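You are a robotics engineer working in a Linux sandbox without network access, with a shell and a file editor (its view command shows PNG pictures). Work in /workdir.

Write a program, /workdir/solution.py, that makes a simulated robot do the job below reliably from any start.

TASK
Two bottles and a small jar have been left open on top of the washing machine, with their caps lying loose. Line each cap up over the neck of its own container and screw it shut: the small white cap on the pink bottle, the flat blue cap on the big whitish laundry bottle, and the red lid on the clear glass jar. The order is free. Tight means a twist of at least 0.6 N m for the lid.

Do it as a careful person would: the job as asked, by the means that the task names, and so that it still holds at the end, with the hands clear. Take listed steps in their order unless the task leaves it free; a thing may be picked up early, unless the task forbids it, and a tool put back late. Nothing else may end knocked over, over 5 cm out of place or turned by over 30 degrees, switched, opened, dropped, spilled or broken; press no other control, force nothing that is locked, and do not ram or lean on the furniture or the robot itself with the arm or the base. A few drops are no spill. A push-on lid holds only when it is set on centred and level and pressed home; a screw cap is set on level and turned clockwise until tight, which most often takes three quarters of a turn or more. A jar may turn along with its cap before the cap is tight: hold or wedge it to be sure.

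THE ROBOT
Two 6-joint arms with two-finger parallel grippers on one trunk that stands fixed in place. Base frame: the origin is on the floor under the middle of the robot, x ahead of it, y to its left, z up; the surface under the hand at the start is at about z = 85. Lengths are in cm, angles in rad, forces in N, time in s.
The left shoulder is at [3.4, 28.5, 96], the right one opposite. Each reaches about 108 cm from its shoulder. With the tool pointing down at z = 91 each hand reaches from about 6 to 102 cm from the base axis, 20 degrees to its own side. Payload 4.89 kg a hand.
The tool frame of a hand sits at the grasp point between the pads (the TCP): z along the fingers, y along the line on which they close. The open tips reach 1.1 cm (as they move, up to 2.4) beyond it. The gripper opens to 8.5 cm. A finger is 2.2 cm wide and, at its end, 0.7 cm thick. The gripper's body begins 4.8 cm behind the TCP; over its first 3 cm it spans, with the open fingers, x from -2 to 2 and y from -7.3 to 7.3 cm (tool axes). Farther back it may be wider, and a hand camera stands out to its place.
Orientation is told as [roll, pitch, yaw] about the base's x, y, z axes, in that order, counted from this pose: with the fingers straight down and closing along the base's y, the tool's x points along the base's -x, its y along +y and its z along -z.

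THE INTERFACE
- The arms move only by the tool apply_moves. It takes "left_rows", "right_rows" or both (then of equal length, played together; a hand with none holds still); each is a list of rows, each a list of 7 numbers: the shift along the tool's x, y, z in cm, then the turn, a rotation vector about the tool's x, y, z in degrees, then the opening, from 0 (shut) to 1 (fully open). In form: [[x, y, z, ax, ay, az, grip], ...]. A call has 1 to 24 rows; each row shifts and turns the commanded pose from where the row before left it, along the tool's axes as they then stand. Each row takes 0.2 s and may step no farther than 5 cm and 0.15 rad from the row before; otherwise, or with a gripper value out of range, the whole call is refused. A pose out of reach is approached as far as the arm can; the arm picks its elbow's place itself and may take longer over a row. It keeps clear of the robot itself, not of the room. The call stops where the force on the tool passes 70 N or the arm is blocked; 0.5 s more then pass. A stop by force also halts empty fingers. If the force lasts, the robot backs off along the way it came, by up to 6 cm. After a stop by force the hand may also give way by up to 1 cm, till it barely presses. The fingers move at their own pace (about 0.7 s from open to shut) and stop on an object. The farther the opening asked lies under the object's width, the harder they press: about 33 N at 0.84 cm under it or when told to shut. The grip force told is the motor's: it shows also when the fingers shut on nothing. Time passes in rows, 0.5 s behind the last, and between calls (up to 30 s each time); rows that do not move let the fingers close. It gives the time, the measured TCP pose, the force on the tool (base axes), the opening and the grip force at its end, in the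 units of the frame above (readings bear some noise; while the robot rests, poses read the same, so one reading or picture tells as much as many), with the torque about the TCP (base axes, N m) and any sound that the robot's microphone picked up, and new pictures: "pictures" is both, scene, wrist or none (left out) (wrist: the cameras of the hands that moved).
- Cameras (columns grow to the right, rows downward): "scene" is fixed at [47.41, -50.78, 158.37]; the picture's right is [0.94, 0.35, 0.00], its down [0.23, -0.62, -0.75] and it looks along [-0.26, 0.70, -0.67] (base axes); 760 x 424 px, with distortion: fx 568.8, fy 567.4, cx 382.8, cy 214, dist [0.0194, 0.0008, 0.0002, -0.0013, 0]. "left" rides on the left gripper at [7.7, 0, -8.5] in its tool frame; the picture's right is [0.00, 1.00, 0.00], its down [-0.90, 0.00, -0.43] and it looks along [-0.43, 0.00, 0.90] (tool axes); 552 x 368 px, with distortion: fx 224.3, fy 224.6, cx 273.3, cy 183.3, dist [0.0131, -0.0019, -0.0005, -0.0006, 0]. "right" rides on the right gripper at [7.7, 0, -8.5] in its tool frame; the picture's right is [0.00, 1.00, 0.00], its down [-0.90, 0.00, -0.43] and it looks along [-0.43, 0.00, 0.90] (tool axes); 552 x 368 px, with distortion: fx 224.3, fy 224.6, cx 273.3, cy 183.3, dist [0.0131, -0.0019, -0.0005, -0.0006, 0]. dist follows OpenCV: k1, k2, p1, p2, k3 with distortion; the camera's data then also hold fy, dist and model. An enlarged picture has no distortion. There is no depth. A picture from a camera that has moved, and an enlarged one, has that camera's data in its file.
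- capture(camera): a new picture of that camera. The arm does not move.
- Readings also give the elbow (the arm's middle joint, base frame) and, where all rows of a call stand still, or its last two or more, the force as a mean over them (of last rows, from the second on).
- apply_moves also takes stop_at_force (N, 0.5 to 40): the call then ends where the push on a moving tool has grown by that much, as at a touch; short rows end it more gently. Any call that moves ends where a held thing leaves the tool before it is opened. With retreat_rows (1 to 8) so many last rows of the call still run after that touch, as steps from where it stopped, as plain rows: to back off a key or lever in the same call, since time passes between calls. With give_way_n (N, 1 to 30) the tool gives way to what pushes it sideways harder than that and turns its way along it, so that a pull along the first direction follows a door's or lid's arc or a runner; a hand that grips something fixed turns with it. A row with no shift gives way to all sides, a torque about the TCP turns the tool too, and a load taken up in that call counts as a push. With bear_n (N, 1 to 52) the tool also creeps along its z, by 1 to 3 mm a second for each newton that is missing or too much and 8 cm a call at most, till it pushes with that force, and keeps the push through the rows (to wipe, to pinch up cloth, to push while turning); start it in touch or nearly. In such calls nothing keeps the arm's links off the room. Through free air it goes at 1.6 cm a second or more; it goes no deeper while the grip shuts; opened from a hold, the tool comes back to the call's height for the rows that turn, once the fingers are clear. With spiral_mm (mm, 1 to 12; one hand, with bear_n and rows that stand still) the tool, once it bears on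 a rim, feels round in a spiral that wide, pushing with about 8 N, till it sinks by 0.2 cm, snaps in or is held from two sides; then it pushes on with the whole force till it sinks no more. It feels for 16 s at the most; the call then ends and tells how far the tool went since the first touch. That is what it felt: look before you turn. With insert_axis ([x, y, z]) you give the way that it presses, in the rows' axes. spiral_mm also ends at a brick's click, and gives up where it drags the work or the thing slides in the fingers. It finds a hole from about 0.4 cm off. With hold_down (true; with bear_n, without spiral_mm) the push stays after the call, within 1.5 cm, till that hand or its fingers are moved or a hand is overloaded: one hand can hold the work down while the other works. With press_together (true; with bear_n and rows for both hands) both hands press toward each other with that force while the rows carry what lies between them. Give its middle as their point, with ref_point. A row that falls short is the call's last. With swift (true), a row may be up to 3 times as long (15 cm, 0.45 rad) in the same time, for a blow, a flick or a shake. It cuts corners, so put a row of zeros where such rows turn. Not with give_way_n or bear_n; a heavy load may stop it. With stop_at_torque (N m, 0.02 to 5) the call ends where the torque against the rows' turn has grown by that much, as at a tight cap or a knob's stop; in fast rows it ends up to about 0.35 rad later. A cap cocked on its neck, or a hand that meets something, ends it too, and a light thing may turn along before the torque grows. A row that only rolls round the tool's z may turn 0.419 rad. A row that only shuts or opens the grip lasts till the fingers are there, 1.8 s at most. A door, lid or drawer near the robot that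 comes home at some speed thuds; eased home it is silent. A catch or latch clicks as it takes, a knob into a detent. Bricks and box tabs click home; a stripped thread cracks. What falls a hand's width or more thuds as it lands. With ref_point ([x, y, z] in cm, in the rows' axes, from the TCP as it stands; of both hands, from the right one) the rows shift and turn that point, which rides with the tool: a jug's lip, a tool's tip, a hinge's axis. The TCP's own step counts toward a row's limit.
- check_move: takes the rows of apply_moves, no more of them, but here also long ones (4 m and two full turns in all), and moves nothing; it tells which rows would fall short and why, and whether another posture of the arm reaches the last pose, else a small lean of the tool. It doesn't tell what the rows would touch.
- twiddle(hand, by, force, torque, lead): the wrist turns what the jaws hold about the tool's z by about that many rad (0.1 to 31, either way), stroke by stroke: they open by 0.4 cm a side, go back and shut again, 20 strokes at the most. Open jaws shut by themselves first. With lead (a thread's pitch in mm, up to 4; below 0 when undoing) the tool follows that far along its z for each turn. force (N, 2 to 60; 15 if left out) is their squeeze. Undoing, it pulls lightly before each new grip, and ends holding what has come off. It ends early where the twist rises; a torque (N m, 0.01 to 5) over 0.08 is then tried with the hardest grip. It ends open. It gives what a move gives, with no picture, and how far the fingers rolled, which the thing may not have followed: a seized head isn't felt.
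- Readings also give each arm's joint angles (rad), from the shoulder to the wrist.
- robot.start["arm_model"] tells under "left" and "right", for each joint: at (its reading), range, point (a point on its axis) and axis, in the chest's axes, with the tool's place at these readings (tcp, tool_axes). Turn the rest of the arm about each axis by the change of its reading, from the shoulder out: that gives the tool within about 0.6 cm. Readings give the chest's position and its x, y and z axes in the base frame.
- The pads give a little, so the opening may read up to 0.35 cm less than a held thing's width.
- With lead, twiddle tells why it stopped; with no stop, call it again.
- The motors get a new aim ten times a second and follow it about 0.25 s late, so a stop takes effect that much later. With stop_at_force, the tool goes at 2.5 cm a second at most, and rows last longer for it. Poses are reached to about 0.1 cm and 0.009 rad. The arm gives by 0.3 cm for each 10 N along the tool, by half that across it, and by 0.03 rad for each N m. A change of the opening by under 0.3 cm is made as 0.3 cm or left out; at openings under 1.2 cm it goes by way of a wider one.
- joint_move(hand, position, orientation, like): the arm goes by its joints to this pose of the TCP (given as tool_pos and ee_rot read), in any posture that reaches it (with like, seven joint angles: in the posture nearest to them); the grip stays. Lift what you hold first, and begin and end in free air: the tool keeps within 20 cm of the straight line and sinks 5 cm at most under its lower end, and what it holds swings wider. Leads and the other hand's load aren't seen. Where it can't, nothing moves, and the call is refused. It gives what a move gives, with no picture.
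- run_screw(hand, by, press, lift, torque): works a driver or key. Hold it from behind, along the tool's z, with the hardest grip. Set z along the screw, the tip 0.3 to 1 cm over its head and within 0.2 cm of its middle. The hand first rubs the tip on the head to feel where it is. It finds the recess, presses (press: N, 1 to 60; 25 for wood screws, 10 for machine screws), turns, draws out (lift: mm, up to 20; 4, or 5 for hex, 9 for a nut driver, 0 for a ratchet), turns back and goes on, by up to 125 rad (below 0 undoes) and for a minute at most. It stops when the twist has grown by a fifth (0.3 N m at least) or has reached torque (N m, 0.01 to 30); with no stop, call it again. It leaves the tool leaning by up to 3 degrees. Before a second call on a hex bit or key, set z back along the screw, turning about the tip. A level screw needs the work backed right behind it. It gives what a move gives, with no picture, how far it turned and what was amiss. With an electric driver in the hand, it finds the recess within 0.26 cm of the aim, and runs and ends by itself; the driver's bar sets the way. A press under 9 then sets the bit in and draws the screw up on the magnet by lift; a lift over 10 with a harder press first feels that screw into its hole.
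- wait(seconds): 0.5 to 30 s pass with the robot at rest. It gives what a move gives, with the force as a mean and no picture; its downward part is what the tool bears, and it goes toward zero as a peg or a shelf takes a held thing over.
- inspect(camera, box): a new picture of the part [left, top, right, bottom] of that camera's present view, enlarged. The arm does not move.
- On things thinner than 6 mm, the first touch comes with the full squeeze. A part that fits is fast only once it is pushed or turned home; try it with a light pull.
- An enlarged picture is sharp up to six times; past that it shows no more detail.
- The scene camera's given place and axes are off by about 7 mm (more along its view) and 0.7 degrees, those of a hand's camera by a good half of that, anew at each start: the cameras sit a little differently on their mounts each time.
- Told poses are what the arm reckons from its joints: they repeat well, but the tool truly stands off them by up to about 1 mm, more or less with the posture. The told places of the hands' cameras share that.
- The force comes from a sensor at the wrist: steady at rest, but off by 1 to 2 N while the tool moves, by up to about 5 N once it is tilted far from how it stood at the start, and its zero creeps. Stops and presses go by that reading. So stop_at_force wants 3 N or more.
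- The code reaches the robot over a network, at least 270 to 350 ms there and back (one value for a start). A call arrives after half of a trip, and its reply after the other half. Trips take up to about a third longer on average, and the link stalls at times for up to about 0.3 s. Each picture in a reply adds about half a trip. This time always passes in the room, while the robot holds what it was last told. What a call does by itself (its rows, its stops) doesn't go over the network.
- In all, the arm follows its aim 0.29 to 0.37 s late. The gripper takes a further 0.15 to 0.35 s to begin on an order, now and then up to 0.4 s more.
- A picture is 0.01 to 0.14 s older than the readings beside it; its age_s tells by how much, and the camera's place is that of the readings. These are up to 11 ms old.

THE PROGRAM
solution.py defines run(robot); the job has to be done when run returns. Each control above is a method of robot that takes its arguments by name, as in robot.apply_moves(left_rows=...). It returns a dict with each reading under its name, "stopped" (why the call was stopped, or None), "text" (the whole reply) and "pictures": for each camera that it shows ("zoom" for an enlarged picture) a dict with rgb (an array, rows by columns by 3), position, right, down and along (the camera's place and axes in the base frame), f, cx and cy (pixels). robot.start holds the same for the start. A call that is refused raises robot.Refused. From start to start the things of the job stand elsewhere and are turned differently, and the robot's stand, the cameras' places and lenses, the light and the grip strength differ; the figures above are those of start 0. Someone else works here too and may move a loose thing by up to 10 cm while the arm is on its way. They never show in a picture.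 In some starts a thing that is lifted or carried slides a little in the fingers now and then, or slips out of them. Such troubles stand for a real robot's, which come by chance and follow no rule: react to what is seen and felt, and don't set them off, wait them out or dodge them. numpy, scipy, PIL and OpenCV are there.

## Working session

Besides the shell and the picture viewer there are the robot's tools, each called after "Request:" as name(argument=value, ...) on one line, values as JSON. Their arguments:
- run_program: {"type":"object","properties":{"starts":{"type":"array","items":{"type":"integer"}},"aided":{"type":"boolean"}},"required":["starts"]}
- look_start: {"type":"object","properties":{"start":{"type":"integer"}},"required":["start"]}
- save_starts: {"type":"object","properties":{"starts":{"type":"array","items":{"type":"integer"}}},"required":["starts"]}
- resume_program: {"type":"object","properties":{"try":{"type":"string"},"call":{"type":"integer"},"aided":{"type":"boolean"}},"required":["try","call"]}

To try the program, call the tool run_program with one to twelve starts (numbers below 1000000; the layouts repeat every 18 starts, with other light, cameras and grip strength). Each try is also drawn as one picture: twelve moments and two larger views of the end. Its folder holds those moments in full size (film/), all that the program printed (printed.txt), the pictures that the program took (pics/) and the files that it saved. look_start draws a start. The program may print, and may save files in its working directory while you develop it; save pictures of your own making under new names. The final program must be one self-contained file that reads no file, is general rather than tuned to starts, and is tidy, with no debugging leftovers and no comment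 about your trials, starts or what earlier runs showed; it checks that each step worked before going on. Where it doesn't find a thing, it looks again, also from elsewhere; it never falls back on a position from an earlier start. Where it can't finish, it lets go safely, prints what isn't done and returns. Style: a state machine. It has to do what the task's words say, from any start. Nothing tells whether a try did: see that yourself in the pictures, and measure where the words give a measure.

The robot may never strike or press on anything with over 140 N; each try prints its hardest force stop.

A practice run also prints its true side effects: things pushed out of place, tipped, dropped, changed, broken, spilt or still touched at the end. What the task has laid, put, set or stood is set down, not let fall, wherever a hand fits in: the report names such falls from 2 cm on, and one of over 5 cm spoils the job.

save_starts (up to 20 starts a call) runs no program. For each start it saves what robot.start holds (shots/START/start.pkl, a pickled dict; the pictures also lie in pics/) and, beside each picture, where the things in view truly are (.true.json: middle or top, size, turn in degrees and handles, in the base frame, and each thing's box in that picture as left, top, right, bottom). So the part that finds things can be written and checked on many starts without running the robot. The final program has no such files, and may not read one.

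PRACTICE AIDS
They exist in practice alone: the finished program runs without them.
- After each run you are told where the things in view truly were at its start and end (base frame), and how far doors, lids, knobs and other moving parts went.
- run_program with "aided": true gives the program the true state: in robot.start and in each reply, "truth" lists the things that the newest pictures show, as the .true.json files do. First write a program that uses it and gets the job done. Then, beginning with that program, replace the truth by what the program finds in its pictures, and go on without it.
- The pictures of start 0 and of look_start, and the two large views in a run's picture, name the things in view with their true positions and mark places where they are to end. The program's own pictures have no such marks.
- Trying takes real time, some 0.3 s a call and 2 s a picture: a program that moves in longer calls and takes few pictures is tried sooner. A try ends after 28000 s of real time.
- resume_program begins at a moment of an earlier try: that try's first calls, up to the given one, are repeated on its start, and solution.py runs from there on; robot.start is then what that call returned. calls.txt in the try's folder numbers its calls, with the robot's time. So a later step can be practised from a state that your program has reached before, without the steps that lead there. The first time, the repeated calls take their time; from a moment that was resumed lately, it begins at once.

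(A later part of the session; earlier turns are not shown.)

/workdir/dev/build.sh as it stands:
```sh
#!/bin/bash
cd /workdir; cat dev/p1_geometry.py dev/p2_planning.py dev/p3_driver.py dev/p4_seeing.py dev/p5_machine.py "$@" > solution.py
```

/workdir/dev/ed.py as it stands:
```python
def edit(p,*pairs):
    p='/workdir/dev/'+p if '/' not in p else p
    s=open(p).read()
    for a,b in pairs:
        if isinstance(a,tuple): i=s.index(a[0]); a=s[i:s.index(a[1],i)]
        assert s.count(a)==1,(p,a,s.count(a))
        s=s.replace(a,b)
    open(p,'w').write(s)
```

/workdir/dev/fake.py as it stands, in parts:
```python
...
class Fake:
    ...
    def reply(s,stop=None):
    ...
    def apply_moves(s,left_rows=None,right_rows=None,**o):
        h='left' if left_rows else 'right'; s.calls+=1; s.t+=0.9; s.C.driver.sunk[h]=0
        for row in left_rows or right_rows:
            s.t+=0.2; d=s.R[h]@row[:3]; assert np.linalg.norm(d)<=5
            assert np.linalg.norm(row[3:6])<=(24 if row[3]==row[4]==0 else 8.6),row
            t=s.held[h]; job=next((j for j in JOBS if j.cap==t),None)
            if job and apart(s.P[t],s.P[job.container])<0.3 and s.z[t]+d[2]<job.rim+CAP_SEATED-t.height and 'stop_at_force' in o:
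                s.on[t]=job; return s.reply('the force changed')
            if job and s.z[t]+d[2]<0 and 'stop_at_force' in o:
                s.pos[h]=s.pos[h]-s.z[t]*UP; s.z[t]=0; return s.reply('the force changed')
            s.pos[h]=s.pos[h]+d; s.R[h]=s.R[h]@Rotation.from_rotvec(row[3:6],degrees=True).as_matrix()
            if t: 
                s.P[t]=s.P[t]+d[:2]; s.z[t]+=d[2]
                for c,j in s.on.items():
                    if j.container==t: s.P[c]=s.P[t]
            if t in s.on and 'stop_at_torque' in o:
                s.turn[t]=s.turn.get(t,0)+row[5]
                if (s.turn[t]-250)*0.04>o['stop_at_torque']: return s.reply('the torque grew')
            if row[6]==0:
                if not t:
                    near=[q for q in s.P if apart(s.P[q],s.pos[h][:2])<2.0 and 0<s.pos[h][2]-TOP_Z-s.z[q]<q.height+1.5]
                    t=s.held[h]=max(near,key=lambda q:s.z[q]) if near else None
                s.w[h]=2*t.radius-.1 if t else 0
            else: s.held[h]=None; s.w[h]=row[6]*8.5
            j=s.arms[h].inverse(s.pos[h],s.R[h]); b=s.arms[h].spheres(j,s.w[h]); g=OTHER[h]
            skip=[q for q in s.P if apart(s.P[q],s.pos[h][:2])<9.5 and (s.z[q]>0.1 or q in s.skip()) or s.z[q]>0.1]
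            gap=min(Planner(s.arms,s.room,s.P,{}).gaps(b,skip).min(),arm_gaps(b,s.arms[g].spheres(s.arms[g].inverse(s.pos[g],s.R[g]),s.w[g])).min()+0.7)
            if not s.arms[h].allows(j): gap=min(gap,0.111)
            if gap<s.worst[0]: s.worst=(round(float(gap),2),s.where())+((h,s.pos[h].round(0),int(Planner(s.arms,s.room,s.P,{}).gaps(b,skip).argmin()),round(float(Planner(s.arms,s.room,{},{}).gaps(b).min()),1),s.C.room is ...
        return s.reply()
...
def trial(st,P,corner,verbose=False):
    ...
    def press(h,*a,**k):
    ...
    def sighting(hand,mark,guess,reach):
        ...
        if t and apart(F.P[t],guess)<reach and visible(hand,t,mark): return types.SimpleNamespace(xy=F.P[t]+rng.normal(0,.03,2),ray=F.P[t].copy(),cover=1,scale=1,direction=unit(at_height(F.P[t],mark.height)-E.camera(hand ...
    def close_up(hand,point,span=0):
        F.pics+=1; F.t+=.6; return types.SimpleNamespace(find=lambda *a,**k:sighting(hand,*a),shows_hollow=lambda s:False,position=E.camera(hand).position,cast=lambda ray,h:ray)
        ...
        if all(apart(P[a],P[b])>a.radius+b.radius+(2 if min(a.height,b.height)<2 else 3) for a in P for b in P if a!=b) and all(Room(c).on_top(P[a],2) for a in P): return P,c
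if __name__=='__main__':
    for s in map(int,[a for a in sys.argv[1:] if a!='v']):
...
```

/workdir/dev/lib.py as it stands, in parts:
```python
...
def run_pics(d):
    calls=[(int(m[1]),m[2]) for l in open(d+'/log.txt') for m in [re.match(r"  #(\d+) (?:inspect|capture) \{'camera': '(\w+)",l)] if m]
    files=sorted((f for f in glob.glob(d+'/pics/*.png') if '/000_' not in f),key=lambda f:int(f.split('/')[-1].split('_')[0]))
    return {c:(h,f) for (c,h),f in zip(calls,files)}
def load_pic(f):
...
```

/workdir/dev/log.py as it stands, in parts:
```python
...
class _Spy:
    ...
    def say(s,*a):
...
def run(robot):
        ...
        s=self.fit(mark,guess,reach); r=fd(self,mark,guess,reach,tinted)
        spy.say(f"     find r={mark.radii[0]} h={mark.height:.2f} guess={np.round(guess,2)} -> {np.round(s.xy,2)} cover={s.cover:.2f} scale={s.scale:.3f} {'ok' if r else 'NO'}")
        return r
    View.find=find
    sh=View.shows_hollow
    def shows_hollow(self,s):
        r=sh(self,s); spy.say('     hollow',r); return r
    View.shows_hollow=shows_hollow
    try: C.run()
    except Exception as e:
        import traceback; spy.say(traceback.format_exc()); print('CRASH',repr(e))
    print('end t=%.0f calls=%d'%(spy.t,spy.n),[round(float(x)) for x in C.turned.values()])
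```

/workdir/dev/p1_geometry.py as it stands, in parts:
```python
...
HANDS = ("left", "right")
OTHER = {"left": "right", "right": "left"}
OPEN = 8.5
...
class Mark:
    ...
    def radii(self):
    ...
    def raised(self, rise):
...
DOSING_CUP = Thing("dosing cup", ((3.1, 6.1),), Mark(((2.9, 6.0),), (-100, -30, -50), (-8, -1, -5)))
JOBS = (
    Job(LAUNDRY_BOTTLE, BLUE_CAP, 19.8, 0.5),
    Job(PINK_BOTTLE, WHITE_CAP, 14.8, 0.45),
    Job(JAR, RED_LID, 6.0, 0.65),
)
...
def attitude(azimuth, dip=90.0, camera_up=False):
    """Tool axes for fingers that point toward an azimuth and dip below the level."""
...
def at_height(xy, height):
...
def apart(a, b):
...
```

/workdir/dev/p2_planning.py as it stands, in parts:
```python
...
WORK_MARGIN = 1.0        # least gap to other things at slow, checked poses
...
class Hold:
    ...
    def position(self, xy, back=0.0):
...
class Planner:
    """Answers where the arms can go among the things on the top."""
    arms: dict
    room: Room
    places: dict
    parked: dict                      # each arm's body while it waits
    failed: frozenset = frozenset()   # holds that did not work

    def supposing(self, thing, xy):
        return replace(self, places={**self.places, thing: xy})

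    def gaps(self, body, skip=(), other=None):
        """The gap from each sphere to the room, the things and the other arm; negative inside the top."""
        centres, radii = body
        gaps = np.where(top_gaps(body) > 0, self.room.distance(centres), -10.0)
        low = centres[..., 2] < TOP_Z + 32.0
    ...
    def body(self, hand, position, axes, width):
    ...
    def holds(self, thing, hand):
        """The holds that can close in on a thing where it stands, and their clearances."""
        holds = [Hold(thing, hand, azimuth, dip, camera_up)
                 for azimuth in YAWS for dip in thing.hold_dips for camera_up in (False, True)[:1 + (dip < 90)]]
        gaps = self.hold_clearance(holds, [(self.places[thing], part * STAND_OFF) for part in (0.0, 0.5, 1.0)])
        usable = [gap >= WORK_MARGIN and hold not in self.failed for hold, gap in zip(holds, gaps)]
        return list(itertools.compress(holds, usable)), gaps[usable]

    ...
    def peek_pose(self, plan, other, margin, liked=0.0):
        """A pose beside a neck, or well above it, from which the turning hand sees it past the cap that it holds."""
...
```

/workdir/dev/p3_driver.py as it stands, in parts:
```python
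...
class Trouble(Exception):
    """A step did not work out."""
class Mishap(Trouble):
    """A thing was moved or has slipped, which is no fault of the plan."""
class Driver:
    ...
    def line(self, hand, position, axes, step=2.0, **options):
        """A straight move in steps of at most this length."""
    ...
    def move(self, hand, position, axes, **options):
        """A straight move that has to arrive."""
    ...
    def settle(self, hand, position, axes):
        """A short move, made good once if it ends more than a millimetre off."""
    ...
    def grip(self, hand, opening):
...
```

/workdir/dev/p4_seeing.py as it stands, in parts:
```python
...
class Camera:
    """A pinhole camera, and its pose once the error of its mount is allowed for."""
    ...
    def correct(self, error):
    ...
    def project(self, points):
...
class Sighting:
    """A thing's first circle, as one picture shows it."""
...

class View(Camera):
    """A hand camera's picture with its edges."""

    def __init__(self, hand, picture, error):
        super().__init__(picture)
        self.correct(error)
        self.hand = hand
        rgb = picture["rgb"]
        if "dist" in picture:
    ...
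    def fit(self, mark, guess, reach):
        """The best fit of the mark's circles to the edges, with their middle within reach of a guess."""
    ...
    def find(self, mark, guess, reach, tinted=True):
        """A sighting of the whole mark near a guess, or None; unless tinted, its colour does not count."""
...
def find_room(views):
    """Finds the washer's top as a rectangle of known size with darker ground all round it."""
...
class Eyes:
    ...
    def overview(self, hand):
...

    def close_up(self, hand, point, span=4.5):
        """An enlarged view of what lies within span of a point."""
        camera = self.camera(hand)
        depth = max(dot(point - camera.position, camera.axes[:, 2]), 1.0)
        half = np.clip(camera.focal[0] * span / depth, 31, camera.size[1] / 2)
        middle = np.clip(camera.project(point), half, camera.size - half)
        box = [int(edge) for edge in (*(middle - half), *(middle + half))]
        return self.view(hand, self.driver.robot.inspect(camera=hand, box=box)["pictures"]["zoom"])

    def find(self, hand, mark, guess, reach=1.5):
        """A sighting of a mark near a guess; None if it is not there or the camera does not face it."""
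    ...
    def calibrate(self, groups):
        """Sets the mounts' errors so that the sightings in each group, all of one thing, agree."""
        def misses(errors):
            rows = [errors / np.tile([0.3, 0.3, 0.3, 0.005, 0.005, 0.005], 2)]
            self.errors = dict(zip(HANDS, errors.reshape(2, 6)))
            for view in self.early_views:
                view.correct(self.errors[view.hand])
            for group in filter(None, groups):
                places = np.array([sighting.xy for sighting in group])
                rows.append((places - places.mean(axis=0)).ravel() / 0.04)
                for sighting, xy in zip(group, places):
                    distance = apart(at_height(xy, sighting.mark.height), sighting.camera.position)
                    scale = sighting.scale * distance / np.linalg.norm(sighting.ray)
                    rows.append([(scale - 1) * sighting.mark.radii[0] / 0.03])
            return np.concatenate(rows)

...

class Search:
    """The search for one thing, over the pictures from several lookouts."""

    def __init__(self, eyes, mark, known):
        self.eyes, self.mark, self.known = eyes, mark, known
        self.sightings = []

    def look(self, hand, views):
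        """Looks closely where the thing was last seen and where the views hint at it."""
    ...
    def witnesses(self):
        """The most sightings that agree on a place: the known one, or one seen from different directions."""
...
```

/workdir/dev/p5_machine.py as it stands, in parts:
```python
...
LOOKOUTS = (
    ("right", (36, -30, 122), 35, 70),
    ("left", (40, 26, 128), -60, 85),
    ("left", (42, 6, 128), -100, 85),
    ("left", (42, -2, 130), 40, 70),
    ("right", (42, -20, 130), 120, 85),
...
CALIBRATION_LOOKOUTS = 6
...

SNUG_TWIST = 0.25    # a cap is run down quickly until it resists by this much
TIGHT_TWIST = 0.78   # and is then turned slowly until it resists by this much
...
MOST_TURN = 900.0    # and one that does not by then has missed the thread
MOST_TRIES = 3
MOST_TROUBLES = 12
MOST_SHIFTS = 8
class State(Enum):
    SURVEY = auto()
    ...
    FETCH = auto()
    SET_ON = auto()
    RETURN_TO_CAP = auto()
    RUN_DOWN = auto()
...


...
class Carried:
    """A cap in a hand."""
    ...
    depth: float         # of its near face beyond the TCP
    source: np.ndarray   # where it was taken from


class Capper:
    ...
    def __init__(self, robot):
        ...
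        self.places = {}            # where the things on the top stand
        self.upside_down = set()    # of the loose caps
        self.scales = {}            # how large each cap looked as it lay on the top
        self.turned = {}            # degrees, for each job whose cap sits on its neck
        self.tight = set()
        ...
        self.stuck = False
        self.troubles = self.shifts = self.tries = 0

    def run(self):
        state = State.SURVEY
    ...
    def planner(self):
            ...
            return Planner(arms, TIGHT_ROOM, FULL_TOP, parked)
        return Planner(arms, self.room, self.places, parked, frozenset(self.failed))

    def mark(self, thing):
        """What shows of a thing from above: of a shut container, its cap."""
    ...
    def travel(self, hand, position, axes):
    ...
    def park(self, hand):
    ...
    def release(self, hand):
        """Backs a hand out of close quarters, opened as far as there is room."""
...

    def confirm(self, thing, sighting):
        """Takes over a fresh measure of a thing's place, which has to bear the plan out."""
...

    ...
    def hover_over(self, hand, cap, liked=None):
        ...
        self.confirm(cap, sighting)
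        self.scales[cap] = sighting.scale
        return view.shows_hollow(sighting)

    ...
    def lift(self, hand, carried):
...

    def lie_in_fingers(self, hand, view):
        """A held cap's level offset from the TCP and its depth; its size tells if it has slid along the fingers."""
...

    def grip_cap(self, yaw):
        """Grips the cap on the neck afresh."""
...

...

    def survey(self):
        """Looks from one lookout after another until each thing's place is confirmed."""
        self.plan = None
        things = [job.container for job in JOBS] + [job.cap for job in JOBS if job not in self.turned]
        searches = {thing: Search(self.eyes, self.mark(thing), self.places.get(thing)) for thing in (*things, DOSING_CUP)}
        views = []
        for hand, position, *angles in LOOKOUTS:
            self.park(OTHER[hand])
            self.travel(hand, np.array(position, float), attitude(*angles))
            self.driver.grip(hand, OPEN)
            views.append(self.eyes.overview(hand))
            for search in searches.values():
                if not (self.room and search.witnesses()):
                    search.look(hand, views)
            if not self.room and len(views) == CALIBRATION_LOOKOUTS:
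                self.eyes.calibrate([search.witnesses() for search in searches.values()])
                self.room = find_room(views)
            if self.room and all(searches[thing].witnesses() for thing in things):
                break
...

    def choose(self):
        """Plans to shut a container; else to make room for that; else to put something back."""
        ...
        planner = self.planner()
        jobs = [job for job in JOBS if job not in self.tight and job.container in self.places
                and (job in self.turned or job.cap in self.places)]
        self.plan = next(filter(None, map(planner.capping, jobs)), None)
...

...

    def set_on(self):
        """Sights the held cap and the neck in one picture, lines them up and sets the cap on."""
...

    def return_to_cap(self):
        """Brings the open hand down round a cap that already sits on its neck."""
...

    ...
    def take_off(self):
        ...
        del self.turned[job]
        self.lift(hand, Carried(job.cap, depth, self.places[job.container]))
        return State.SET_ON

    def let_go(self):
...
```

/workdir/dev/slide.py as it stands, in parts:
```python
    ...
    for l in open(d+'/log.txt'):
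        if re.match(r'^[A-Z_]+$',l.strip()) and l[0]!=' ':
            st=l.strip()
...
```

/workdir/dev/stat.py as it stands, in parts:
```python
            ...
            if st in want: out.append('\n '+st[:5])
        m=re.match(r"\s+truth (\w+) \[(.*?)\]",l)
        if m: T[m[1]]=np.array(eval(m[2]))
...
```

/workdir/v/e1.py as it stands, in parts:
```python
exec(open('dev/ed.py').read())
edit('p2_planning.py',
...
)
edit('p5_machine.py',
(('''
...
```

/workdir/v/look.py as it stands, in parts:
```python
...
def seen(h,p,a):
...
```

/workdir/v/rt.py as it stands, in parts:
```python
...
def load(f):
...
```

```bash
cd /workdir && python3 - <<'E'
exec(open('dev/ed.py').read())
edit('p4_seeing.py',
(('    def close_up(self','        box = [int'),'''    def close_up(self, hand, *points, span=4.5):
        """An enlarged view of what lies within span of these points."""
        camera, points = self.camera(hand), np.array(points)
        halves = camera.focal[0] * span / np.maximum((points - camera.position) @ camera.axes[:, 2:], 1.0)
        low, high = (camera.project(points) - halves).min(axis=0), (camera.project(points) + halves).max(axis=0)
        half = np.clip(max(high - low) / 2, 31, camera.size[1] / 2)
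        middle = np.clip((low + high) / 2, half, camera.size - half)
'''))
edit('p5_machine.py',
("    SET_ON = auto()\n","    LINE_UP = auto()\n    FEEL_RIM = auto()\n    SET_ON = auto()\n"),
("MOST_TRIES = 3\n","MOST_TRIES = 4\n"),
("    source: np.ndarray   # where it was taken from\n","    source: np.ndarray   # where it was taken from\n    offset: tuple = (0.0, 0.0)\n"),
("        self.scales = {}            # how large each cap looked as it lay on the top\n",""),
("        self.scales[cap] = sighting.scale\n",""),
(("    def lie_in_fingers(","    def grip_cap("),'''    def edge_depth(self):
        """How far the held cap's lower edge is below the level of the neck's rim."""
        job, hand = self.plan.job, self.plan.turner
        return TOP_Z + job.rim + job.cap.height + self.carried[hand].depth - self.driver.position(hand)[2]

    def lower_cap(self, aside, start, depth):
        """Lowers the held cap, so far off centre, from this height over the rim until it touches."""
        driver, job, hand = self.driver, self.plan.job, self.plan.turner
        carried, axes = self.carried[hand], attitude(driver.yaw(hand))
        xy = self.places[job.container] - carried.offset + aside * axes[:2, 0]
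        level = at_height(xy, job.rim + job.cap.height + carried.depth)
        driver.settle(hand, level + start * UP, axes)
        self.ways_out[hand] = 0.0, level + ABOVE_RIM * UP, axes
        stopped = driver.line(hand, level - depth * UP, axes, step=0.2, stop_at_force=4)
        if not driver.holds(hand, job.cap):
            raise Mishap(f"the {job.cap.name} has slipped out")
        if not stopped:
            raise Trouble(f"the {job.cap.name} does not meet the neck")

'''),
("""        self.tries = 0
        return State.SET_ON
""","""        self.tries = 0
        return State.LINE_UP
"""),
(("    def set_on(self):","    def return_to_cap("),'''    def line_up(self):
        """Sights the held cap and the neck in one picture, and brings the cap over the neck."""
        driver, job, hand = self.driver, self.plan.job, self.plan.turner
        cap, carried, xy = job.cap, self.carried[hand], self.places[job.container]
        pose = self.planner().peek_pose(self.plan, driver.body(OTHER[hand]), WORK_MARGIN / 3, driver.yaw(hand))
        self.tries += 1
        if self.tries > MOST_TRIES or not pose:
            raise Trouble(f"the {cap.name} does not go onto the neck")
        self.travel(hand, *pose)
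        top, axes = driver.position(hand) - carried.depth * UP, pose[1]
        view = self.eyes.close_up(hand, top, at_height(xy, job.container.mark.height), span=cap.radius + 1.1)
        held = view.find(cap.mark.raised(top[2] - TOP_Z - cap.height), top[:2], 1.2, tinted=False)
        neck = view.find(job.container.mark, xy, 1.0, tinted=False)
        between_pads = held and abs(dot(held.xy - top[:2], axes[:2, 1])) < 0.45
        carried.offset = held.xy - top[:2] if between_pads else (0.0, 0.0)
        self.places[job.container] = xy = neck.xy if neck else xy
        driver.move(hand, at_height(xy - carried.offset, job.rim + cap.height + carried.depth + ABOVE_RIM), axes)
        return State.FEEL_RIM

    def feel_rim(self):
        """Touches the rim with the cap off centre; a cap that has slid along the fingers is sighted afresh."""
        self.lower_cap(aside=0.7, start=0.6, depth=1.2)
        slid = self.edge_depth()
        self.carried[self.plan.turner].depth -= slid
        if abs(slid) < 0.25:
            return State.SET_ON
        self.release(self.plan.turner)
        return State.LINE_UP

    def set_on(self):
        """Sets the cap on centred, feeling round for the neck if need be; it has to sink well below the rim."""
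        driver, job, hand = self.driver, self.plan.job, self.plan.turner
        seated = job.cap.height - CAP_SEATED
        self.lower_cap(aside=0.0, start=0.5, depth=seated + 0.8)
        if self.edge_depth() < 0.7 * seated:
            driver.press(hand, [np.zeros(6)] * 3, 10, spiral_mm=6)
        if not driver.holds(hand, job.cap):
            raise Mishap(f"the {job.cap.name} has slipped out")
        if self.edge_depth() < 0.7 * seated:
            self.release(hand)
            return State.LINE_UP
        along_pads = driver.axes(hand)[:2, 0]
        offset = dot(self.carried.pop(hand).offset, along_pads) * along_pads
        self.places[job.container] = driver.position(hand)[:2] + offset
        self.ways_out[hand] = 2 * job.cap.radius + FINGER_PLAY, *self.ways_out[hand][1:]
        self.turned[job] = 0.0
        return State.RUN_DOWN

'''),
("""        self.lift(hand, Carried(job.cap, depth, self.places[job.container]))
        return State.SET_ON
""","""        self.lift(hand, Carried(job.cap, depth, self.places[job.container]))
        return State.LINE_UP
"""),
("SNUG_TWIST = 0.25 ","ABOVE_RIM = 2.1      # a cap is brought over a neck with its edge this high above the rim\nSNUG_TWIST = 0.25 "))
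edit('fake.py',
("""            if job and apart(s.P[t],s.P[job.container])<0.3 and s.z[t]+d[2]<job.rim+CAP_SEATED-t.height and 'stop_at_force' in o:
                s.on[t]=job; return s.reply('the force changed')
""","""            if job and apart(s.P[t],s.P[job.container])<2 and 'stop_at_force' in o:
                seat=apart(s.P[t],s.P[job.container])<0.3; lim=job.rim+(CAP_SEATED-t.height)*seat
                if s.z[t]+d[2]<lim:
                    if seat: s.on[t]=job
                    s.pos[h]=s.pos[h]+(lim-s.z[t])*UP; s.z[t]=lim; return s.reply('the force changed')
"""),
("def close_up(hand,point,span=0):","def close_up(hand,*point,span=0):"))
E
cat > dev/cal.py <<'E'
"""cal.py : collects, per run, the first survey's sightings and all later ones with the truth"""
exec(open('/workdir/dev/lib.py').read())
import os
NAME={1.21:('pink',PINK_BOTTLE),1.81:('laun',LAUNDRY_BOTTLE),2.71:('jar',JAR),1.55:('white',WHITE_CAP),2.15:('blue',BLUE_CAP),2.67:('red',RED_LID),2.9:('cup',DOSING_CUP)}
def collect(d):
    pics=run_pics(d); T={}; st=''; nst=0; out=[]; views={}
    for l in open(d+'/log.txt'):
        if re.match(r'^[A-Z_]+$',l.strip()) and l[0]!=' ': st=l.strip(); nst+=1
        m=re.match(r"\s+truth (\w+) \[(.*?)\]",l)
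        if m: T[m[1]]=np.array(eval(m[2]))
        m=re.match(r"\s+#(\d+) (inspect|capture)",l)
        if m: c=int(m[1]); ncap=sum(1 for o in views if views[o])
        if m: views[c]=m[2]=='capture'
        m=re.match(r"\s+find r=([\d.]+) h=([\d.]+) guess=\[(.*?)\] -> \[(.*?)\] cover=([\d.]+) scale=([\d.]+) (\w+)",l)
        if m and m[7]=='ok' and c in pics:
            n,t=NAME[float(m[1])]
            if abs(t.mark.height-float(m[2]))>0.02 or (n!='cup' and n not in T): continue
            h,f=pics[c]; v=View(h,load_pic(f),np.zeros(6)); early=nst==1 and ncap<=6
            s=v.fit(t.mark,np.array((m[3] if early else m[4]).split(),float),2.5 if early else 1.2)
            cam=Camera(load_pic(f))
            out.append(dict(call=c,name=n,state=st,early=early,hand=h,pos=cam.told_position,axes=cam.told_axes,ray=s.ray,scale=s.scale,cover=s.cover,truth=T[n][:2].copy() if n in T else None))
    return out
if __name__=='__main__':
    for d in sys.argv[1:]:
        f=f'/workdir/v/cal/{os.path.basename(d)}.pkl'; os.makedirs('/workdir/v/cal',exist_ok=True)
        try: r=collect(d); pickle.dump(r,open(f,'wb')); print(d,len(r),sum(x['early'] for x in r),flush=True)
        except Exception as e: print(d,repr(e))
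E
export OMP_NUM_THREADS=1; (python3 dev/cal.py runs/015* runs/016* &  python3 dev/cal.py runs/017* runs/011*; wait); grep -m1 -A45 SURVEY runs/017_start11/log.txt | cut -c1-150 | grep -v truth
```

```text
runs/015_start0 34 33
runs/015_start1 27 26
runs/017_start11 82 31
runs/015_start2 35 34
runs/017_start13 46 28
runs/015_start3 30 29
runs/015_start4 33 32
runs/017_start14 54 31
runs/015_start5 32 31
runs/017_start16 53 30
runs/016_start0 56 33
runs/016_start1 58 27
runs/017_start6 129 30
runs/016_start2 77 34
runs/016_start3 60 29
runs/017_start7 128 28
runs/017_start9 63 29
runs/011_start1 106 30
runs/011_start4 35 25
runs/011_start5 94 30
SURVEY
  #1 t=2.6 l n=9  p=[40.05, 26.03, 128.04] yaw=-60 F=[0.1, -0.1, -0.7] T=[-0.03, 0.02, 0.03] w=8.53
  #2 t=5.1 r n=7  p=[36.02, -30.0, 121.99] yaw=35 F=[-0.4, 0.9, 0.3] T=[-0.19, -0.03, -0.02] w=8.53
  #3 capture {'camera': 'right'}
  #4 inspect {'camera': 'right', 'box': [274, 176, 336, 238]}
     find r=1.81 h=19.80 guess=[ 48.25 -15.  ] -> [ 49.52 -13.74] cover=0.98 scale=0.968 ok
  #5 inspect {'camera': 'right', 'box': [416, 32, 493, 110]}
     find r=1.21 h=14.80 guess=[ 23.5 -13. ] -> [ 23.39 -12.5 ] cover=0.37 scale=0.998 NO
  #6 inspect {'camera': 'right', 'box': [422, 57, 494, 129]}
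     find r=1.21 h=14.80 guess=[ 24.5 -10. ] -> [ 24.11 -12.5 ] cover=0.36 scale=0.986 NO
  #7 inspect {'camera': 'right', 'box': [274, 176, 336, 238]}
     find r=2.71 h=4.65 guess=[61.75 -1.25] -> [64.07  1.1 ] cover=0.90 scale=1.069 ok
  #8 inspect {'camera': 'right', 'box': [288, 177, 350, 239]}
     find r=2.71 h=4.65 guess=[60.  2.] -> [60.62  2.25] cover=0.46 scale=1.004 NO
  #9 inspect {'camera': 'right', 'box': [381, 137, 443, 199]}
     find r=2.15 h=1.50 guess=[38.25 13.  ] -> [38.27 13.15] cover=0.98 scale=1.004 ok
  #10 inspect {'camera': 'right', 'box': [236, 167, 298, 229]}
     find r=2.15 h=1.50 guess=[68.  -9.5] -> [68.48 -9.72] cover=0.30 scale=1.015 NO
  #11 inspect {'camera': 'right', 'box': [343, 108, 405, 170]}
     find r=1.55 h=1.55 guess=[38.25 -1.75] -> [38.27 -1.7 ] cover=0.99 scale=1.012 ok
  #12 inspect {'camera': 'right', 'box': [276, 173, 338, 235]}
     find r=1.55 h=1.55 guess=[63.25  1.25] -> [65.68  0.32] cover=0.16 scale=0.970 NO
  #13 inspect {'camera': 'right', 'box': [304, 71, 366, 133]}
     find r=2.67 h=1.30 guess=[ 37.25 -14.75] -> [ 37.28 -14.52] cover=0.90 scale=0.989 ok
  #14 capture {'camera': 'left'}
  #15 inspect {'camera': 'left', 'box': [137, 42, 209, 113]}
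     find r=1.81 h=19.80 guess=[26.5 24.5] -> [27.8  26.37] cover=0.42 scale=1.012 NO
  #16 inspect {'camera': 'left', 'box': [249, 132, 311, 194]}
     find r=1.21 h=14.80 guess=[45.5 19. ] -> [45.65 18.85] cover=0.96 scale=1.004 ok
  #17 inspect {'camera': 'left', 'box': [92, 116, 154, 178]}
     find r=1.21 h=14.80 guess=[20.75  8.25] -> [21.71  6.06] cover=0.14 scale=1.010 NO
  #18 inspect {'camera': 'left', 'box': [273, 198, 335, 260]}
     find r=2.71 h=4.65 guess=[64.07  1.1 ] -> [61.51  1.45] cover=0.92 scale=0.936 ok
  #19 inspect {'camera': 'left', 'box': [261, 201, 323, 263]}
     find r=2.71 h=4.65 guess=[61.75 -1.25] -> [61.51  1.45] cover=0.94 scale=0.937 ok
  #20 inspect {'camera': 'left', 'box': [224, 123, 286, 185]}
     find r=2.71 h=4.65 guess=[42.25 14.  ] -> [42.27 13.47] cover=0.14 scale=1.003 NO
  #21 inspect {'camera': 'left', 'box': [208, 113, 270, 175]}
     find r=2.15 h=1.50 guess=[38.27 13.15] -> [37.84 13.59] cover=0.99 scale=1.019 ok
  #22 inspect {'camera': 'left', 'box': [183, 160, 245, 222]}
```

```bash
cd /workdir && cat > dev/cal2.py <<'E'
exec(open('/workdir/dev/cal.py').read().split("def collect")[0])
TH={n:t for n,t in NAME.values()}
def mk(r):
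    c=Camera.__new__(Camera); c.told_position=r['pos']; c.told_axes=r['axes']; c.correct(np.zeros(6)); c.hand=r['hand']
    s=Sighting(r['hand'],c,TH[r['name']].mark,r['ray'],r['scale'],r['cover']); s.r=r; return s
def groups_of(S,cal):
    out=[]
    for n in TH:
        se=Search(types.SimpleNamespace(calibrated=cal),None,None); se.sightings=[s for s in S if s.r['name']==n]; out.append(se.witnesses())
    return out
def setall(S,e):
    for s in S: s.camera.correct(e.reshape(2,6)[HANDS.index(s.hand)])
def calib(S,groups,loss='soft_l1',x0=None,centre=np.mean,sp=0.04,ss=0.03,prior=(0.3,0.005),free=False,fs=1.0):
    groups=[g for g in groups if g]
    def misses(x):
        errors=x[:12]
        rows=[errors/np.tile([prior[0]]*3+[prior[1]]*3,2)]; setall(S,errors)
        for i,g in enumerate(groups):
            places=np.array([s.xy for s in g]); c=x[12+2*i:14+2*i] if free else centre(places,axis=0)
            rows.append((places-c).ravel()/sp)
            for s,xy in zip(g,places):
                rows.append([(s.scale*apart(at_height(xy,s.mark.height),s.camera.position)/np.linalg.norm(s.ray)-1)*s.mark.radii[0]/ss])
        return np.concatenate(rows)
    x=np.zeros(12) if x0 is None else x0
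    if free: setall(S,x); x=np.concatenate([x]+[np.median([s.xy for s in g],axis=0) for g in groups])
    x=least_squares(misses,x,loss=loss,x_scale='jac',f_scale=fs).x[:12]; setall(S,x); return x
def trim(groups,tol):
    return [[s for s in g if apart(s.xy,np.median([o.xy for o in g],axis=0))<tol] for g in groups]
def v0(S): return calib(S,groups_of(S,False))
def v1(S): return calib(S,groups_of(S,False),free=True)
def v2(S):
    g=groups_of(S,False); x=calib(S,g,free=True); return calib(S,trim(g,0.3),x0=x)
def v3(S):
    g=groups_of(S,False); x=calib(S,g,centre=np.median); return calib(S,trim(g,0.3),x0=x)
def v4(S):
    g=groups_of(S,False); x=np.zeros(12)
    for tol in (1.0,0.5,0.25): x=calib(S,trim(g,tol),x0=x)
    return x
def v5(S):
    g=groups_of(S,False); x=np.zeros(12)
    for tol in (1.0,0.5,0.25): x=calib(S,trim(g,tol),x0=x,ss=0.1)
    return x
def v6(S):
    g=groups_of(S,False); x=np.zeros(12)
    for tol in (1.0,0.5,0.25): x=calib(S,trim(g,tol),x0=x,sp=0.08,ss=0.06)
    return x
if __name__=='__main__':
  V=[globals()[n] for n in sys.argv[1:]]; tot={v:[] for v in V}
  for f in sorted(glob.glob('/workdir/v/cal/*.pkl')):
    R=pickle.load(open(f,'rb')); line=f.split('/')[-1][:-4].ljust(13)
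    for v in V:
        A=[mk(r) for r in R]; S=[s for s in A if s.r['early']]; x=v(S); setall(A,x)
        e=np.array([apart(s.xy,s.r['truth']) for s in A if s.r['truth'] is not None]); e=e[e<1.5]
        w=[apart(s.xy,s.r['truth']) for s in A if s.r['state']!='SURVEY']; tot[v]+=w
        line+=f" | {np.median(e):.2f} {np.median(w) if w else 0:.2f} {max(w,default=0):.2f} z{x[2]:+.1f}{x[8]:+.1f}"
    print(line,flush=True)
  for v in V: print(v.__name__,np.percentile(tot[v],[50,75,90,97]))
E
OMP_NUM_THREADS=1 python3 dev/cal2.py v0 v1 v2 v3 v4 v5 v6
```

```text
011_start1    | 0.22 0.25 5.73 z-0.5+0.4 | 0.22 0.25 5.73 z-0.5+0.4 | 0.22 0.25 5.73 z-0.5+0.4 | 0.22 0.25 5.73 z-0.5+0.4 | 0.22 0.25 5.73 z-0.5+0.4 | 0.22 0.24 5.74 z-0.5+0.3 | 0.22 0.24 5.74 z-0.5+0.4
011_start4    | 0.10 0.18 0.25 z+0.2+0.8 | 0.10 0.18 0.24 z+0.2+0.8 | 0.10 0.18 0.25 z+0.2+0.8 | 0.10 0.18 0.25 z+0.2+0.8 | 0.10 0.18 0.25 z+0.2+0.8 | 0.10 0.20 0.28 z+0.2+0.7 | 0.10 0.13 0.18 z+0.2+0.7
011_start5    | 0.09 0.16 0.24 z+0.5+0.4 | 0.09 0.16 0.24 z+0.5+0.4 | 0.09 0.16 0.24 z+0.5+0.4 | 0.09 0.16 0.24 z+0.5+0.4 | 0.09 0.16 0.24 z+0.5+0.4 | 0.08 0.15 0.22 z+0.4+0.4 | 0.07 0.11 0.20 z+0.4+0.4
015_start0    | 0.09 0.18 0.18 z-0.6+0.3 | 0.09 0.19 0.19 z-0.6+0.3 | 0.09 0.18 0.18 z-0.6+0.3 | 0.09 0.18 0.18 z-0.6+0.3 | 0.09 0.18 0.18 z-0.6+0.3 | 0.09 0.18 0.18 z-0.6+0.3 | 0.09 0.17 0.17 z-0.6+0.3
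015_start1    | 0.19 0.07 0.07 z-0.6+0.3 | 0.19 0.07 0.07 z-0.6+0.3 | 0.19 0.07 0.07 z-0.6+0.3 | 0.19 0.07 0.07 z-0.6+0.3 | 0.19 0.07 0.07 z-0.6+0.3 | 0.19 0.07 0.07 z-0.6+0.3 | 0.19 0.09 0.09 z-0.6+0.3
015_start2    | 0.12 0.27 0.27 z-0.6-0.2 | 0.11 0.27 0.27 z-0.6-0.2 | 0.12 0.27 0.27 z-0.6-0.2 | 0.12 0.27 0.27 z-0.6-0.2 | 0.12 0.27 0.27 z-0.6-0.2 | 0.12 0.28 0.28 z-0.6-0.2 | 0.11 0.26 0.26 z-0.6-0.2
015_start3    | 0.11 0.26 0.26 z+0.5-0.6 | 0.12 0.27 0.27 z+0.4-0.6 | 0.11 0.26 0.26 z+0.5-0.6 | 0.11 0.26 0.26 z+0.5-0.6 | 0.11 0.26 0.26 z+0.5-0.6 | 0.11 0.25 0.25 z+0.5-0.6 | 0.12 0.27 0.27 z+0.4-0.6
015_start4    | 0.07 0.03 0.03 z+0.3+0.9 | 0.07 0.04 0.04 z+0.3+0.9 | 0.07 0.03 0.03 z+0.3+0.9 | 0.07 0.03 0.03 z+0.3+0.9 | 0.07 0.03 0.03 z+0.3+0.9 | 0.07 0.03 0.03 z+0.3+0.9 | 0.07 0.07 0.07 z+0.3+0.9
015_start5    | 0.03 0.10 0.10 z+0.4+0.3 | 0.03 0.10 0.10 z+0.4+0.3 | 0.03 0.10 0.10 z+0.4+0.3 | 0.03 0.10 0.10 z+0.4+0.3 | 0.03 0.10 0.10 z+0.4+0.3 | 0.03 0.10 0.10 z+0.4+0.3 | 0.03 0.08 0.08 z+0.4+0.3
016_start0    | 0.10 0.16 0.20 z-0.6+0.3 | 0.10 0.16 0.20 z-0.6+0.3 | 0.10 0.16 0.20 z-0.6+0.3 | 0.10 0.16 0.20 z-0.6+0.3 | 0.10 0.16 0.20 z-0.6+0.3 | 0.10 0.15 0.20 z-0.6+0.3 | 0.11 0.13 0.19 z-0.6+0.3
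016_start1    | 0.24 0.25 0.47 z-0.6+0.3 | 0.23 0.24 0.47 z-0.6+0.3 | 0.24 0.25 0.47 z-0.6+0.3 | 0.24 0.25 0.47 z-0.6+0.3 | 0.24 0.25 0.47 z-0.6+0.3 | 0.23 0.23 0.46 z-0.6+0.3 | 0.23 0.22 0.44 z-0.6+0.3
016_start2    | 0.12 0.12 5.59 z-0.6-0.2 | 0.12 0.12 5.59 z-0.6-0.2 | 0.12 0.12 5.59 z-0.6-0.2 | 0.12 0.12 5.59 z-0.6-0.2 | 0.12 0.12 5.59 z-0.6-0.2 | 0.12 0.12 5.59 z-0.6-0.2 | 0.12 0.11 5.58 z-0.6-0.2
016_start3    | 0.11 0.18 0.39 z+0.5-0.6 | 0.11 0.19 0.38 z+0.5-0.6 | 0.11 0.18 0.39 z+0.5-0.6 | 0.11 0.18 0.39 z+0.5-0.6 | 0.11 0.18 0.39 z+0.5-0.6 | 0.11 0.18 0.40 z+0.5-0.6 | 0.11 0.18 0.41 z+0.5-0.6
017_start11   | 0.13 0.11 0.93 z+1.1-0.5 | 0.11 0.08 0.70 z+1.0-0.5 | 0.07 0.10 0.22 z+0.8-0.5 | 0.07 0.10 0.22 z+0.8-0.5 | 0.07 0.10 0.22 z+0.8-0.5 | 0.07 0.10 0.22 z+0.8-0.5 | 0.07 0.08 0.18 z+0.7-0.5
017_start13   | 0.10 0.07 0.10 z+0.7+0.6 | 0.10 0.07 0.10 z+0.7+0.6 | 0.10 0.07 0.10 z+0.7+0.6 | 0.10 0.07 0.10 z+0.7+0.6 | 0.10 0.07 0.10 z+0.7+0.6 | 0.10 0.07 0.10 z+0.7+0.6 | 0.10 0.06 0.16 z+0.7+0.6
017_start14   | 0.15 0.17 0.74 z+0.8+0.3 | 0.16 0.17 0.73 z+0.8+0.3 | 0.14 0.16 0.72 z+0.8+0.3 | 0.14 0.16 0.72 z+0.8+0.3 | 0.14 0.16 0.72 z+0.8+0.3 | 0.14 0.15 0.72 z+0.8+0.3 | 0.14 0.14 0.72 z+0.8+0.3
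017_start16   | 0.14 0.14 0.27 z-0.1+0.5 | 0.14 0.15 0.27 z-0.1+0.5 | 0.14 0.14 0.27 z-0.1+0.5 | 0.14 0.14 0.27 z-0.1+0.5 | 0.14 0.14 0.27 z-0.1+0.5 | 0.14 0.14 0.26 z-0.1+0.5 | 0.14 0.12 0.16 z-0.1+0.5
017_start6    | 0.18 0.31 18.16 z-0.1+0.5 | 0.18 0.31 18.16 z-0.1+0.5 | 0.18 0.31 18.16 z-0.1+0.5 | 0.18 0.31 18.16 z-0.1+0.5 | 0.18 0.31 18.16 z-0.1+0.5 | 0.18 0.32 18.16 z-0.1+0.5 | 0.17 0.28 18.19 z-0.1+0.5
017_start7    | 0.12 0.15 0.23 z+0.3+0.9 | 0.12 0.15 0.23 z+0.3+0.9 | 0.12 0.15 0.23 z+0.3+0.9 | 0.12 0.15 0.23 z+0.3+0.9 | 0.12 0.15 0.23 z+0.3+0.9 | 0.12 0.14 0.23 z+0.3+0.9 | 0.13 0.15 0.24 z+0.3+0.9
017_start9    | 0.18 0.24 0.45 z+0.3+0.1 | 0.18 0.24 0.45 z+0.3+0.1 | 0.18 0.24 0.45 z+0.3+0.1 | 0.18 0.24 0.45 z+0.3+0.1 | 0.18 0.24 0.45 z+0.3+0.1 | 0.18 0.24 0.46 z+0.3+0.1 | 0.18 0.21 0.39 z+0.3+0.0
v0 [0.18 0.25 0.47 0.86]
v1 [0.18 0.25 0.43 0.72]
v2 [0.16 0.24 0.36 0.69]
v3 [0.16 0.24 0.36 0.69]
v4 [0.16 0.24 0.36 0.69]
v5 [0.16 0.24 0.37 0.69]
v6 [0.15 0.23 0.36 0.67]
```

```bash
cd /workdir && python3 - <<'E'
s=open('dev/cal2.py').read()
s=s.replace("if __name__=='__main__':","""def mkv(name,**k):
    def v(S):
        g=groups_of(S,False); x=np.zeros(12)
        for tol in (1.0,0.5,0.3): x=calib(S,trim(g,tol),x0=x,**k)
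        return x
    v.__name__=name; globals()[name]=v
mkv('a',sp=0.08,ss=0.06); mkv('b',sp=0.12,ss=0.09); mkv('c',sp=0.08,ss=0.03); mkv('d',sp=0.08,ss=0.2); mkv('e',sp=0.08,ss=0.06,prior=(0.3,0.003)); mkv('f',sp=0.08,ss=0.06,prior=(0.15,0.005)); mkv('g',sp=0.16,ss=0.12)
if __name__=='__main__':""")
s=s.replace("print(v.__name__,np.percentile(tot[v],[50,75,90,97]))","print(v.__name__,np.percentile(tot[v],[50,75,90,97]),np.mean(np.minimum(tot[v],0.5)).round(3))")
open('dev/cal2.py','w').write(s)
E
OMP_NUM_THREADS=1 python3 dev/cal2.py v0 a b c d e f g | tail -8
```

```text
v0 [0.18 0.25 0.47 0.86] 0.205
a [0.15 0.23 0.36 0.67] 0.177
b [0.15 0.22 0.35 0.66] 0.173
c [0.15 0.23 0.36 0.67] 0.178
d [0.15 0.22 0.37 0.67] 0.176
e [0.15 0.2  0.35 0.68] 0.171
f [0.17 0.25 0.36 0.67] 0.191
g [0.15 0.22 0.34 0.66] 0.174
```

```bash
cd /workdir && python3 - <<'E'
exec(open('dev/ed.py').read())
edit('p4_seeing.py',
(("        def misses(errors):","class Search:"),'''        def misses(errors, groups):
            rows = [errors / np.tile([0.3, 0.3, 0.3, 0.004, 0.004, 0.004], 2)]
            self.errors = dict(zip(HANDS, errors.reshape(2, 6)))
            for view in self.early_views:
                view.correct(self.errors[view.hand])
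            for group in filter(None, groups):
                places = np.array([sighting.xy for sighting in group])
                rows.append((places - places.mean(axis=0)).ravel() / 0.1)
                for sighting, xy in zip(group, places):
                    distance = apart(at_height(xy, sighting.mark.height), sighting.camera.position)
                    scale = sighting.scale * distance / np.linalg.norm(sighting.ray)
                    rows.append([(scale - 1) * sighting.mark.radii[0] / 0.08])
            return np.concatenate(rows)

        errors = np.zeros(12)
        for tolerance in (1.0, 0.5, 0.3):
            kept = [[sighting for sighting in group if apart(sighting.xy, middle_of(group)) < tolerance]
                    for group in groups]
            errors = least_squares(misses, errors, loss="soft_l1", x_scale="jac", args=(kept,)).x
            misses(errors, kept)
        self.calibrated = True


'''),
("class View(Camera):",'''def middle_of(sightings):
    return np.median([sighting.xy for sighting in sightings], axis=0)


class View(Camera):'''))
edit('p2_planning.py',
("    failed: frozenset = frozenset()   # holds that did not work\n","    barred: frozenset = frozenset()   # holds that did not work, and things that were lost from sight\n"),
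("usable = [gap >= WORK_MARGIN and hold not in self.failed for hold, gap in zip(holds, gaps)]","usable = [gap >= WORK_MARGIN and self.barred.isdisjoint((hold, thing)) for hold, gap in zip(holds, gaps)]"))
edit('p5_machine.py',
("        self.upside_down = set() ","        self.unseen = set()         # things that the last survey did not show\n        self.upside_down = set() "),
("frozenset(self.failed))","frozenset(self.failed | self.unseen))"),
(("    def survey(self):","    def choose("),'''    def survey(self):
        """Finds the things; a cap that is missing with its container may have come off the neck, or onto it."""
        self.plan = None
        self.look_round()
        doubtful = [job for job in JOBS
                    if job not in self.tight and job.container in self.unseen and job.cap not in self.places]
        for job in doubtful:
            if self.turned.pop(job, None) is None:
                self.turned[job] = 0.0
        if doubtful:
            self.look_round()
        for thing in self.unseen:
            print(f"The {thing.name} is not to be seen.")
        for hand in HANDS:
            self.park(hand)
        return State.CHOOSE

'''),
("    def confirm(self, thing, sighting):",'''    def look_round(self):
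        """Looks from one lookout after another until each thing's place is confirmed."""
        things = [job.container for job in JOBS] + [job.cap for job in JOBS if job not in self.turned]
        searches = {thing: Search(self.eyes, self.mark(thing), self.places.get(thing))
                    for thing in (*things, DOSING_CUP)}
        views = []
        for hand, position, *angles in LOOKOUTS:
            self.park(OTHER[hand])
            self.travel(hand, np.array(position, float), attitude(*angles))
            self.driver.grip(hand, OPEN)
            views.append(self.eyes.overview(hand))
            for search in searches.values():
                if not (self.room and search.witnesses()):
                    search.look(hand, views)
            if not self.room and len(views) == CALIBRATION_LOOKOUTS:
                self.eyes.calibrate([search.witnesses() for search in searches.values()])
                self.room = find_room(views)
            if self.room and all(searches[thing].witnesses() for thing in things):
                break
        found = {thing: middle_of(search.witnesses()) for thing, search in searches.items() if search.witnesses()}
        self.unseen = set(things) - set(found)
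        self.places.update(found)
        for job in JOBS:
            if job.cap not in found:
                self.places.pop(job.cap, None)

    def confirm(self, thing, sighting):'''),
("if job not in self.tight and job.container in self.places\n","if job not in self.tight and job.container not in self.unseen\n"))
edit('log.py',("    try: C.run()","""    for st in ('edge_depth',):
        def ed(f=C.edge_depth):
            r=f(); spy.say(f'     edge {r:.2f}'); return r
        C.edge_depth=ed
    try: C.run()"""))
E
dev/build.sh dev/log.py; time dev/both.sh 18 57
```

```text
18 3 t=425 calls=178 pics=81 worst=(1.21, 'tighten') off=0.1 cpu=26 cal5335436 n=5
20 3 t=371 calls=157 pics=64 worst=(1.02, 'fetch') off=0.0 cpu=18 cal4355434 n=3
22 3 t=463 calls=191 pics=87 worst=(1.15, 'line_up') off=0.1 cpu=13 cal4535436 n=5
24 3 t=461 calls=193 pics=82 worst=(1.2, 'tighten') off=0.1 cpu=22 cal5345545 n=5
26 3 t=382 calls=170 pics=67 worst=(1.1, 'tighten') off=0.0 cpu=14 cal5355436 n=3
28 3 t=480 calls=198 pics=87 worst=(1.2, 'tighten') off=0.1 cpu=14 cal5344546 n=5
30 3 t=505 calls=217 pics=82 worst=(-8.01, 'survey', 'left', array([ 45.,  45., 122.]), 18, -8.0, True, 1) off=0.1 cpu=19 cal4365534 n=5
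32 3 t=471 calls=198 pics=79 worst=(-1.57, 'survey', 'left', array([ 48.,  35., 120.]), 18, -1.6, True, 1) off=0.1 cpu=22 cal5344534 n=5
34 3 t=389 calls=168 pics=70 worst=(0.93, 'feel_rim') off=0.1 cpu=10 cal5565535 n=3
let_go: there is no free way for the left hand
recover: there is no free way for the left hand
36 3 t=707 calls=299 pics=127 worst=(1.15, 'line_up') off=0.1 cpu=77 cal5455445 n=10
38 3 t=445 calls=192 pics=84 worst=(1.08, 'hold') off=0.1 cpu=11 cal5355546 n=5
40 3 t=375 calls=162 pics=68 worst=(1.0, 'tighten') off=0.0 cpu=12 cal5344545 n=3
42 3 t=462 calls=198 pics=81 worst=(1.13, 'tighten') off=0.1 cpu=18 cal5335445 n=5
44 3 t=457 calls=190 pics=86 worst=(1.05, 'fetch') off=0.0 cpu=23 cal5344545 n=5
46 3 t=435 calls=180 pics=83 worst=(1.19, 'tighten') off=0.1 cpu=16 cal4365446 n=5
48 3 t=458 calls=186 pics=83 worst=(-3.01, 'survey', 'left', array([ 45.,  45., 122.]), 18, -3.0, True, 1) off=0.1 cpu=14 cal5345535 n=5
50 3 t=378 calls=158 pics=67 worst=(1.23, 'tighten') off=0.1 cpu=8 cal4354546 n=3
52 3 t=391 calls=168 pics=69 worst=(1.13, 'tighten') off=0.1 cpu=13 cal4365546 n=3
54 3 t=458 calls=194 pics=82 worst=(1.19, 'tighten') off=0.1 cpu=18 cal4365535 n=5
56 3 t=454 calls=184 pics=87 worst=(1.21, 'tighten') off=0.1 cpu=15 cal4364445 n=5
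19 3 t=380 calls=168 pics=71 worst=(1.21, 'tighten') off=0.0 cpu=15 cal5345536 n=3
21 3 t=470 calls=193 pics=95 worst=(1.15, 'line_up') off=0.0 cpu=14 cal4364546 n=6
23 3 t=402 calls=168 pics=71 worst=(1.17, 'tighten') off=0.1 cpu=7 cal4365534 n=3
25 3 t=443 calls=196 pics=82 worst=(1.15, 'line_up') off=0.0 cpu=16 cal3545545 n=5
27 3 t=398 calls=167 pics=73 worst=(1.15, 'line_up') off=0.0 cpu=13 cal3364544 n=3
29 3 t=424 calls=177 pics=81 worst=(1.2, 'tighten') off=0.1 cpu=25 cal4465434 n=5
31 3 t=416 calls=174 pics=83 worst=(1.16, 'tighten') off=0.0 cpu=23 cal4355546 n=5
33 3 t=420 calls=168 pics=84 worst=(1.23, 'run_down') off=0.1 cpu=14 cal5454546 n=5
35 3 t=401 calls=176 pics=65 worst=(1.2, 'tighten') off=0.1 cpu=14 cal3353546 n=3
37 3 t=462 calls=194 pics=90 worst=(1.08, 'tighten') off=0.1 cpu=16 cal5455546 n=5
39 3 t=377 calls=155 pics=72 worst=(1.22, 'tighten') off=0.0 cpu=13 cal5345536 n=3
41 3 t=486 calls=187 pics=94 worst=(1.09, 'tighten') off=0.1 cpu=17 cal4443546 n=6
43 3 t=404 calls=165 pics=73 worst=(0.64, 'feel_rim') off=0.1 cpu=11 cal4354446 n=3
45 3 t=473 calls=193 pics=94 worst=(1.06, 'tighten') off=0.1 cpu=15 cal5344556 n=6
47 3 t=483 calls=202 pics=87 worst=(1.05, 'fetch') off=0.1 cpu=15 cal4355534 n=5
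49 3 t=498 calls=203 pics=96 worst=(1.12, 'tighten') off=0.1 cpu=31 cal5345436 n=7
51 3 t=386 calls=164 pics=68 worst=(1.2, 'tighten') off=0.1 cpu=11 cal5354543 n=3
53 3 t=463 calls=197 pics=81 worst=(1.2, 'tighten') off=0.1 cpu=18 cal4356533 n=5
55 3 t=471 calls=201 pics=94 worst=(1.15, 'line_up') off=0.1 cpu=16 cal5534555 n=6
57 3 t=396 calls=164 pics=71 worst=(1.15, 'tighten') off=0.0 cpu=8 cal3464546 n=3
real	6m24.604s
user	11m3.856s
sys	0m27.210s
```

```bash
cd /workdir && ls -t v/routes | head -5 && tail -3 solution.py | cut -c1-100 && python3 -c "import ast;ast.parse(open('solution.py').read())"
```

```text
36_recover_932_False.pkl
36_let_go_928_False.pkl
7_hold_252_True.pkl
0_let_go_217_True.pkl
0_hold_877_True.pkl
    except Exception as e:
        import traceback; spy.say(traceback.format_exc()); print('CRASH',repr(e))
    print('end t=%.0f calls=%d'%(spy.t,spy.n),[round(float(x)) for x in C.turned.values()])
```

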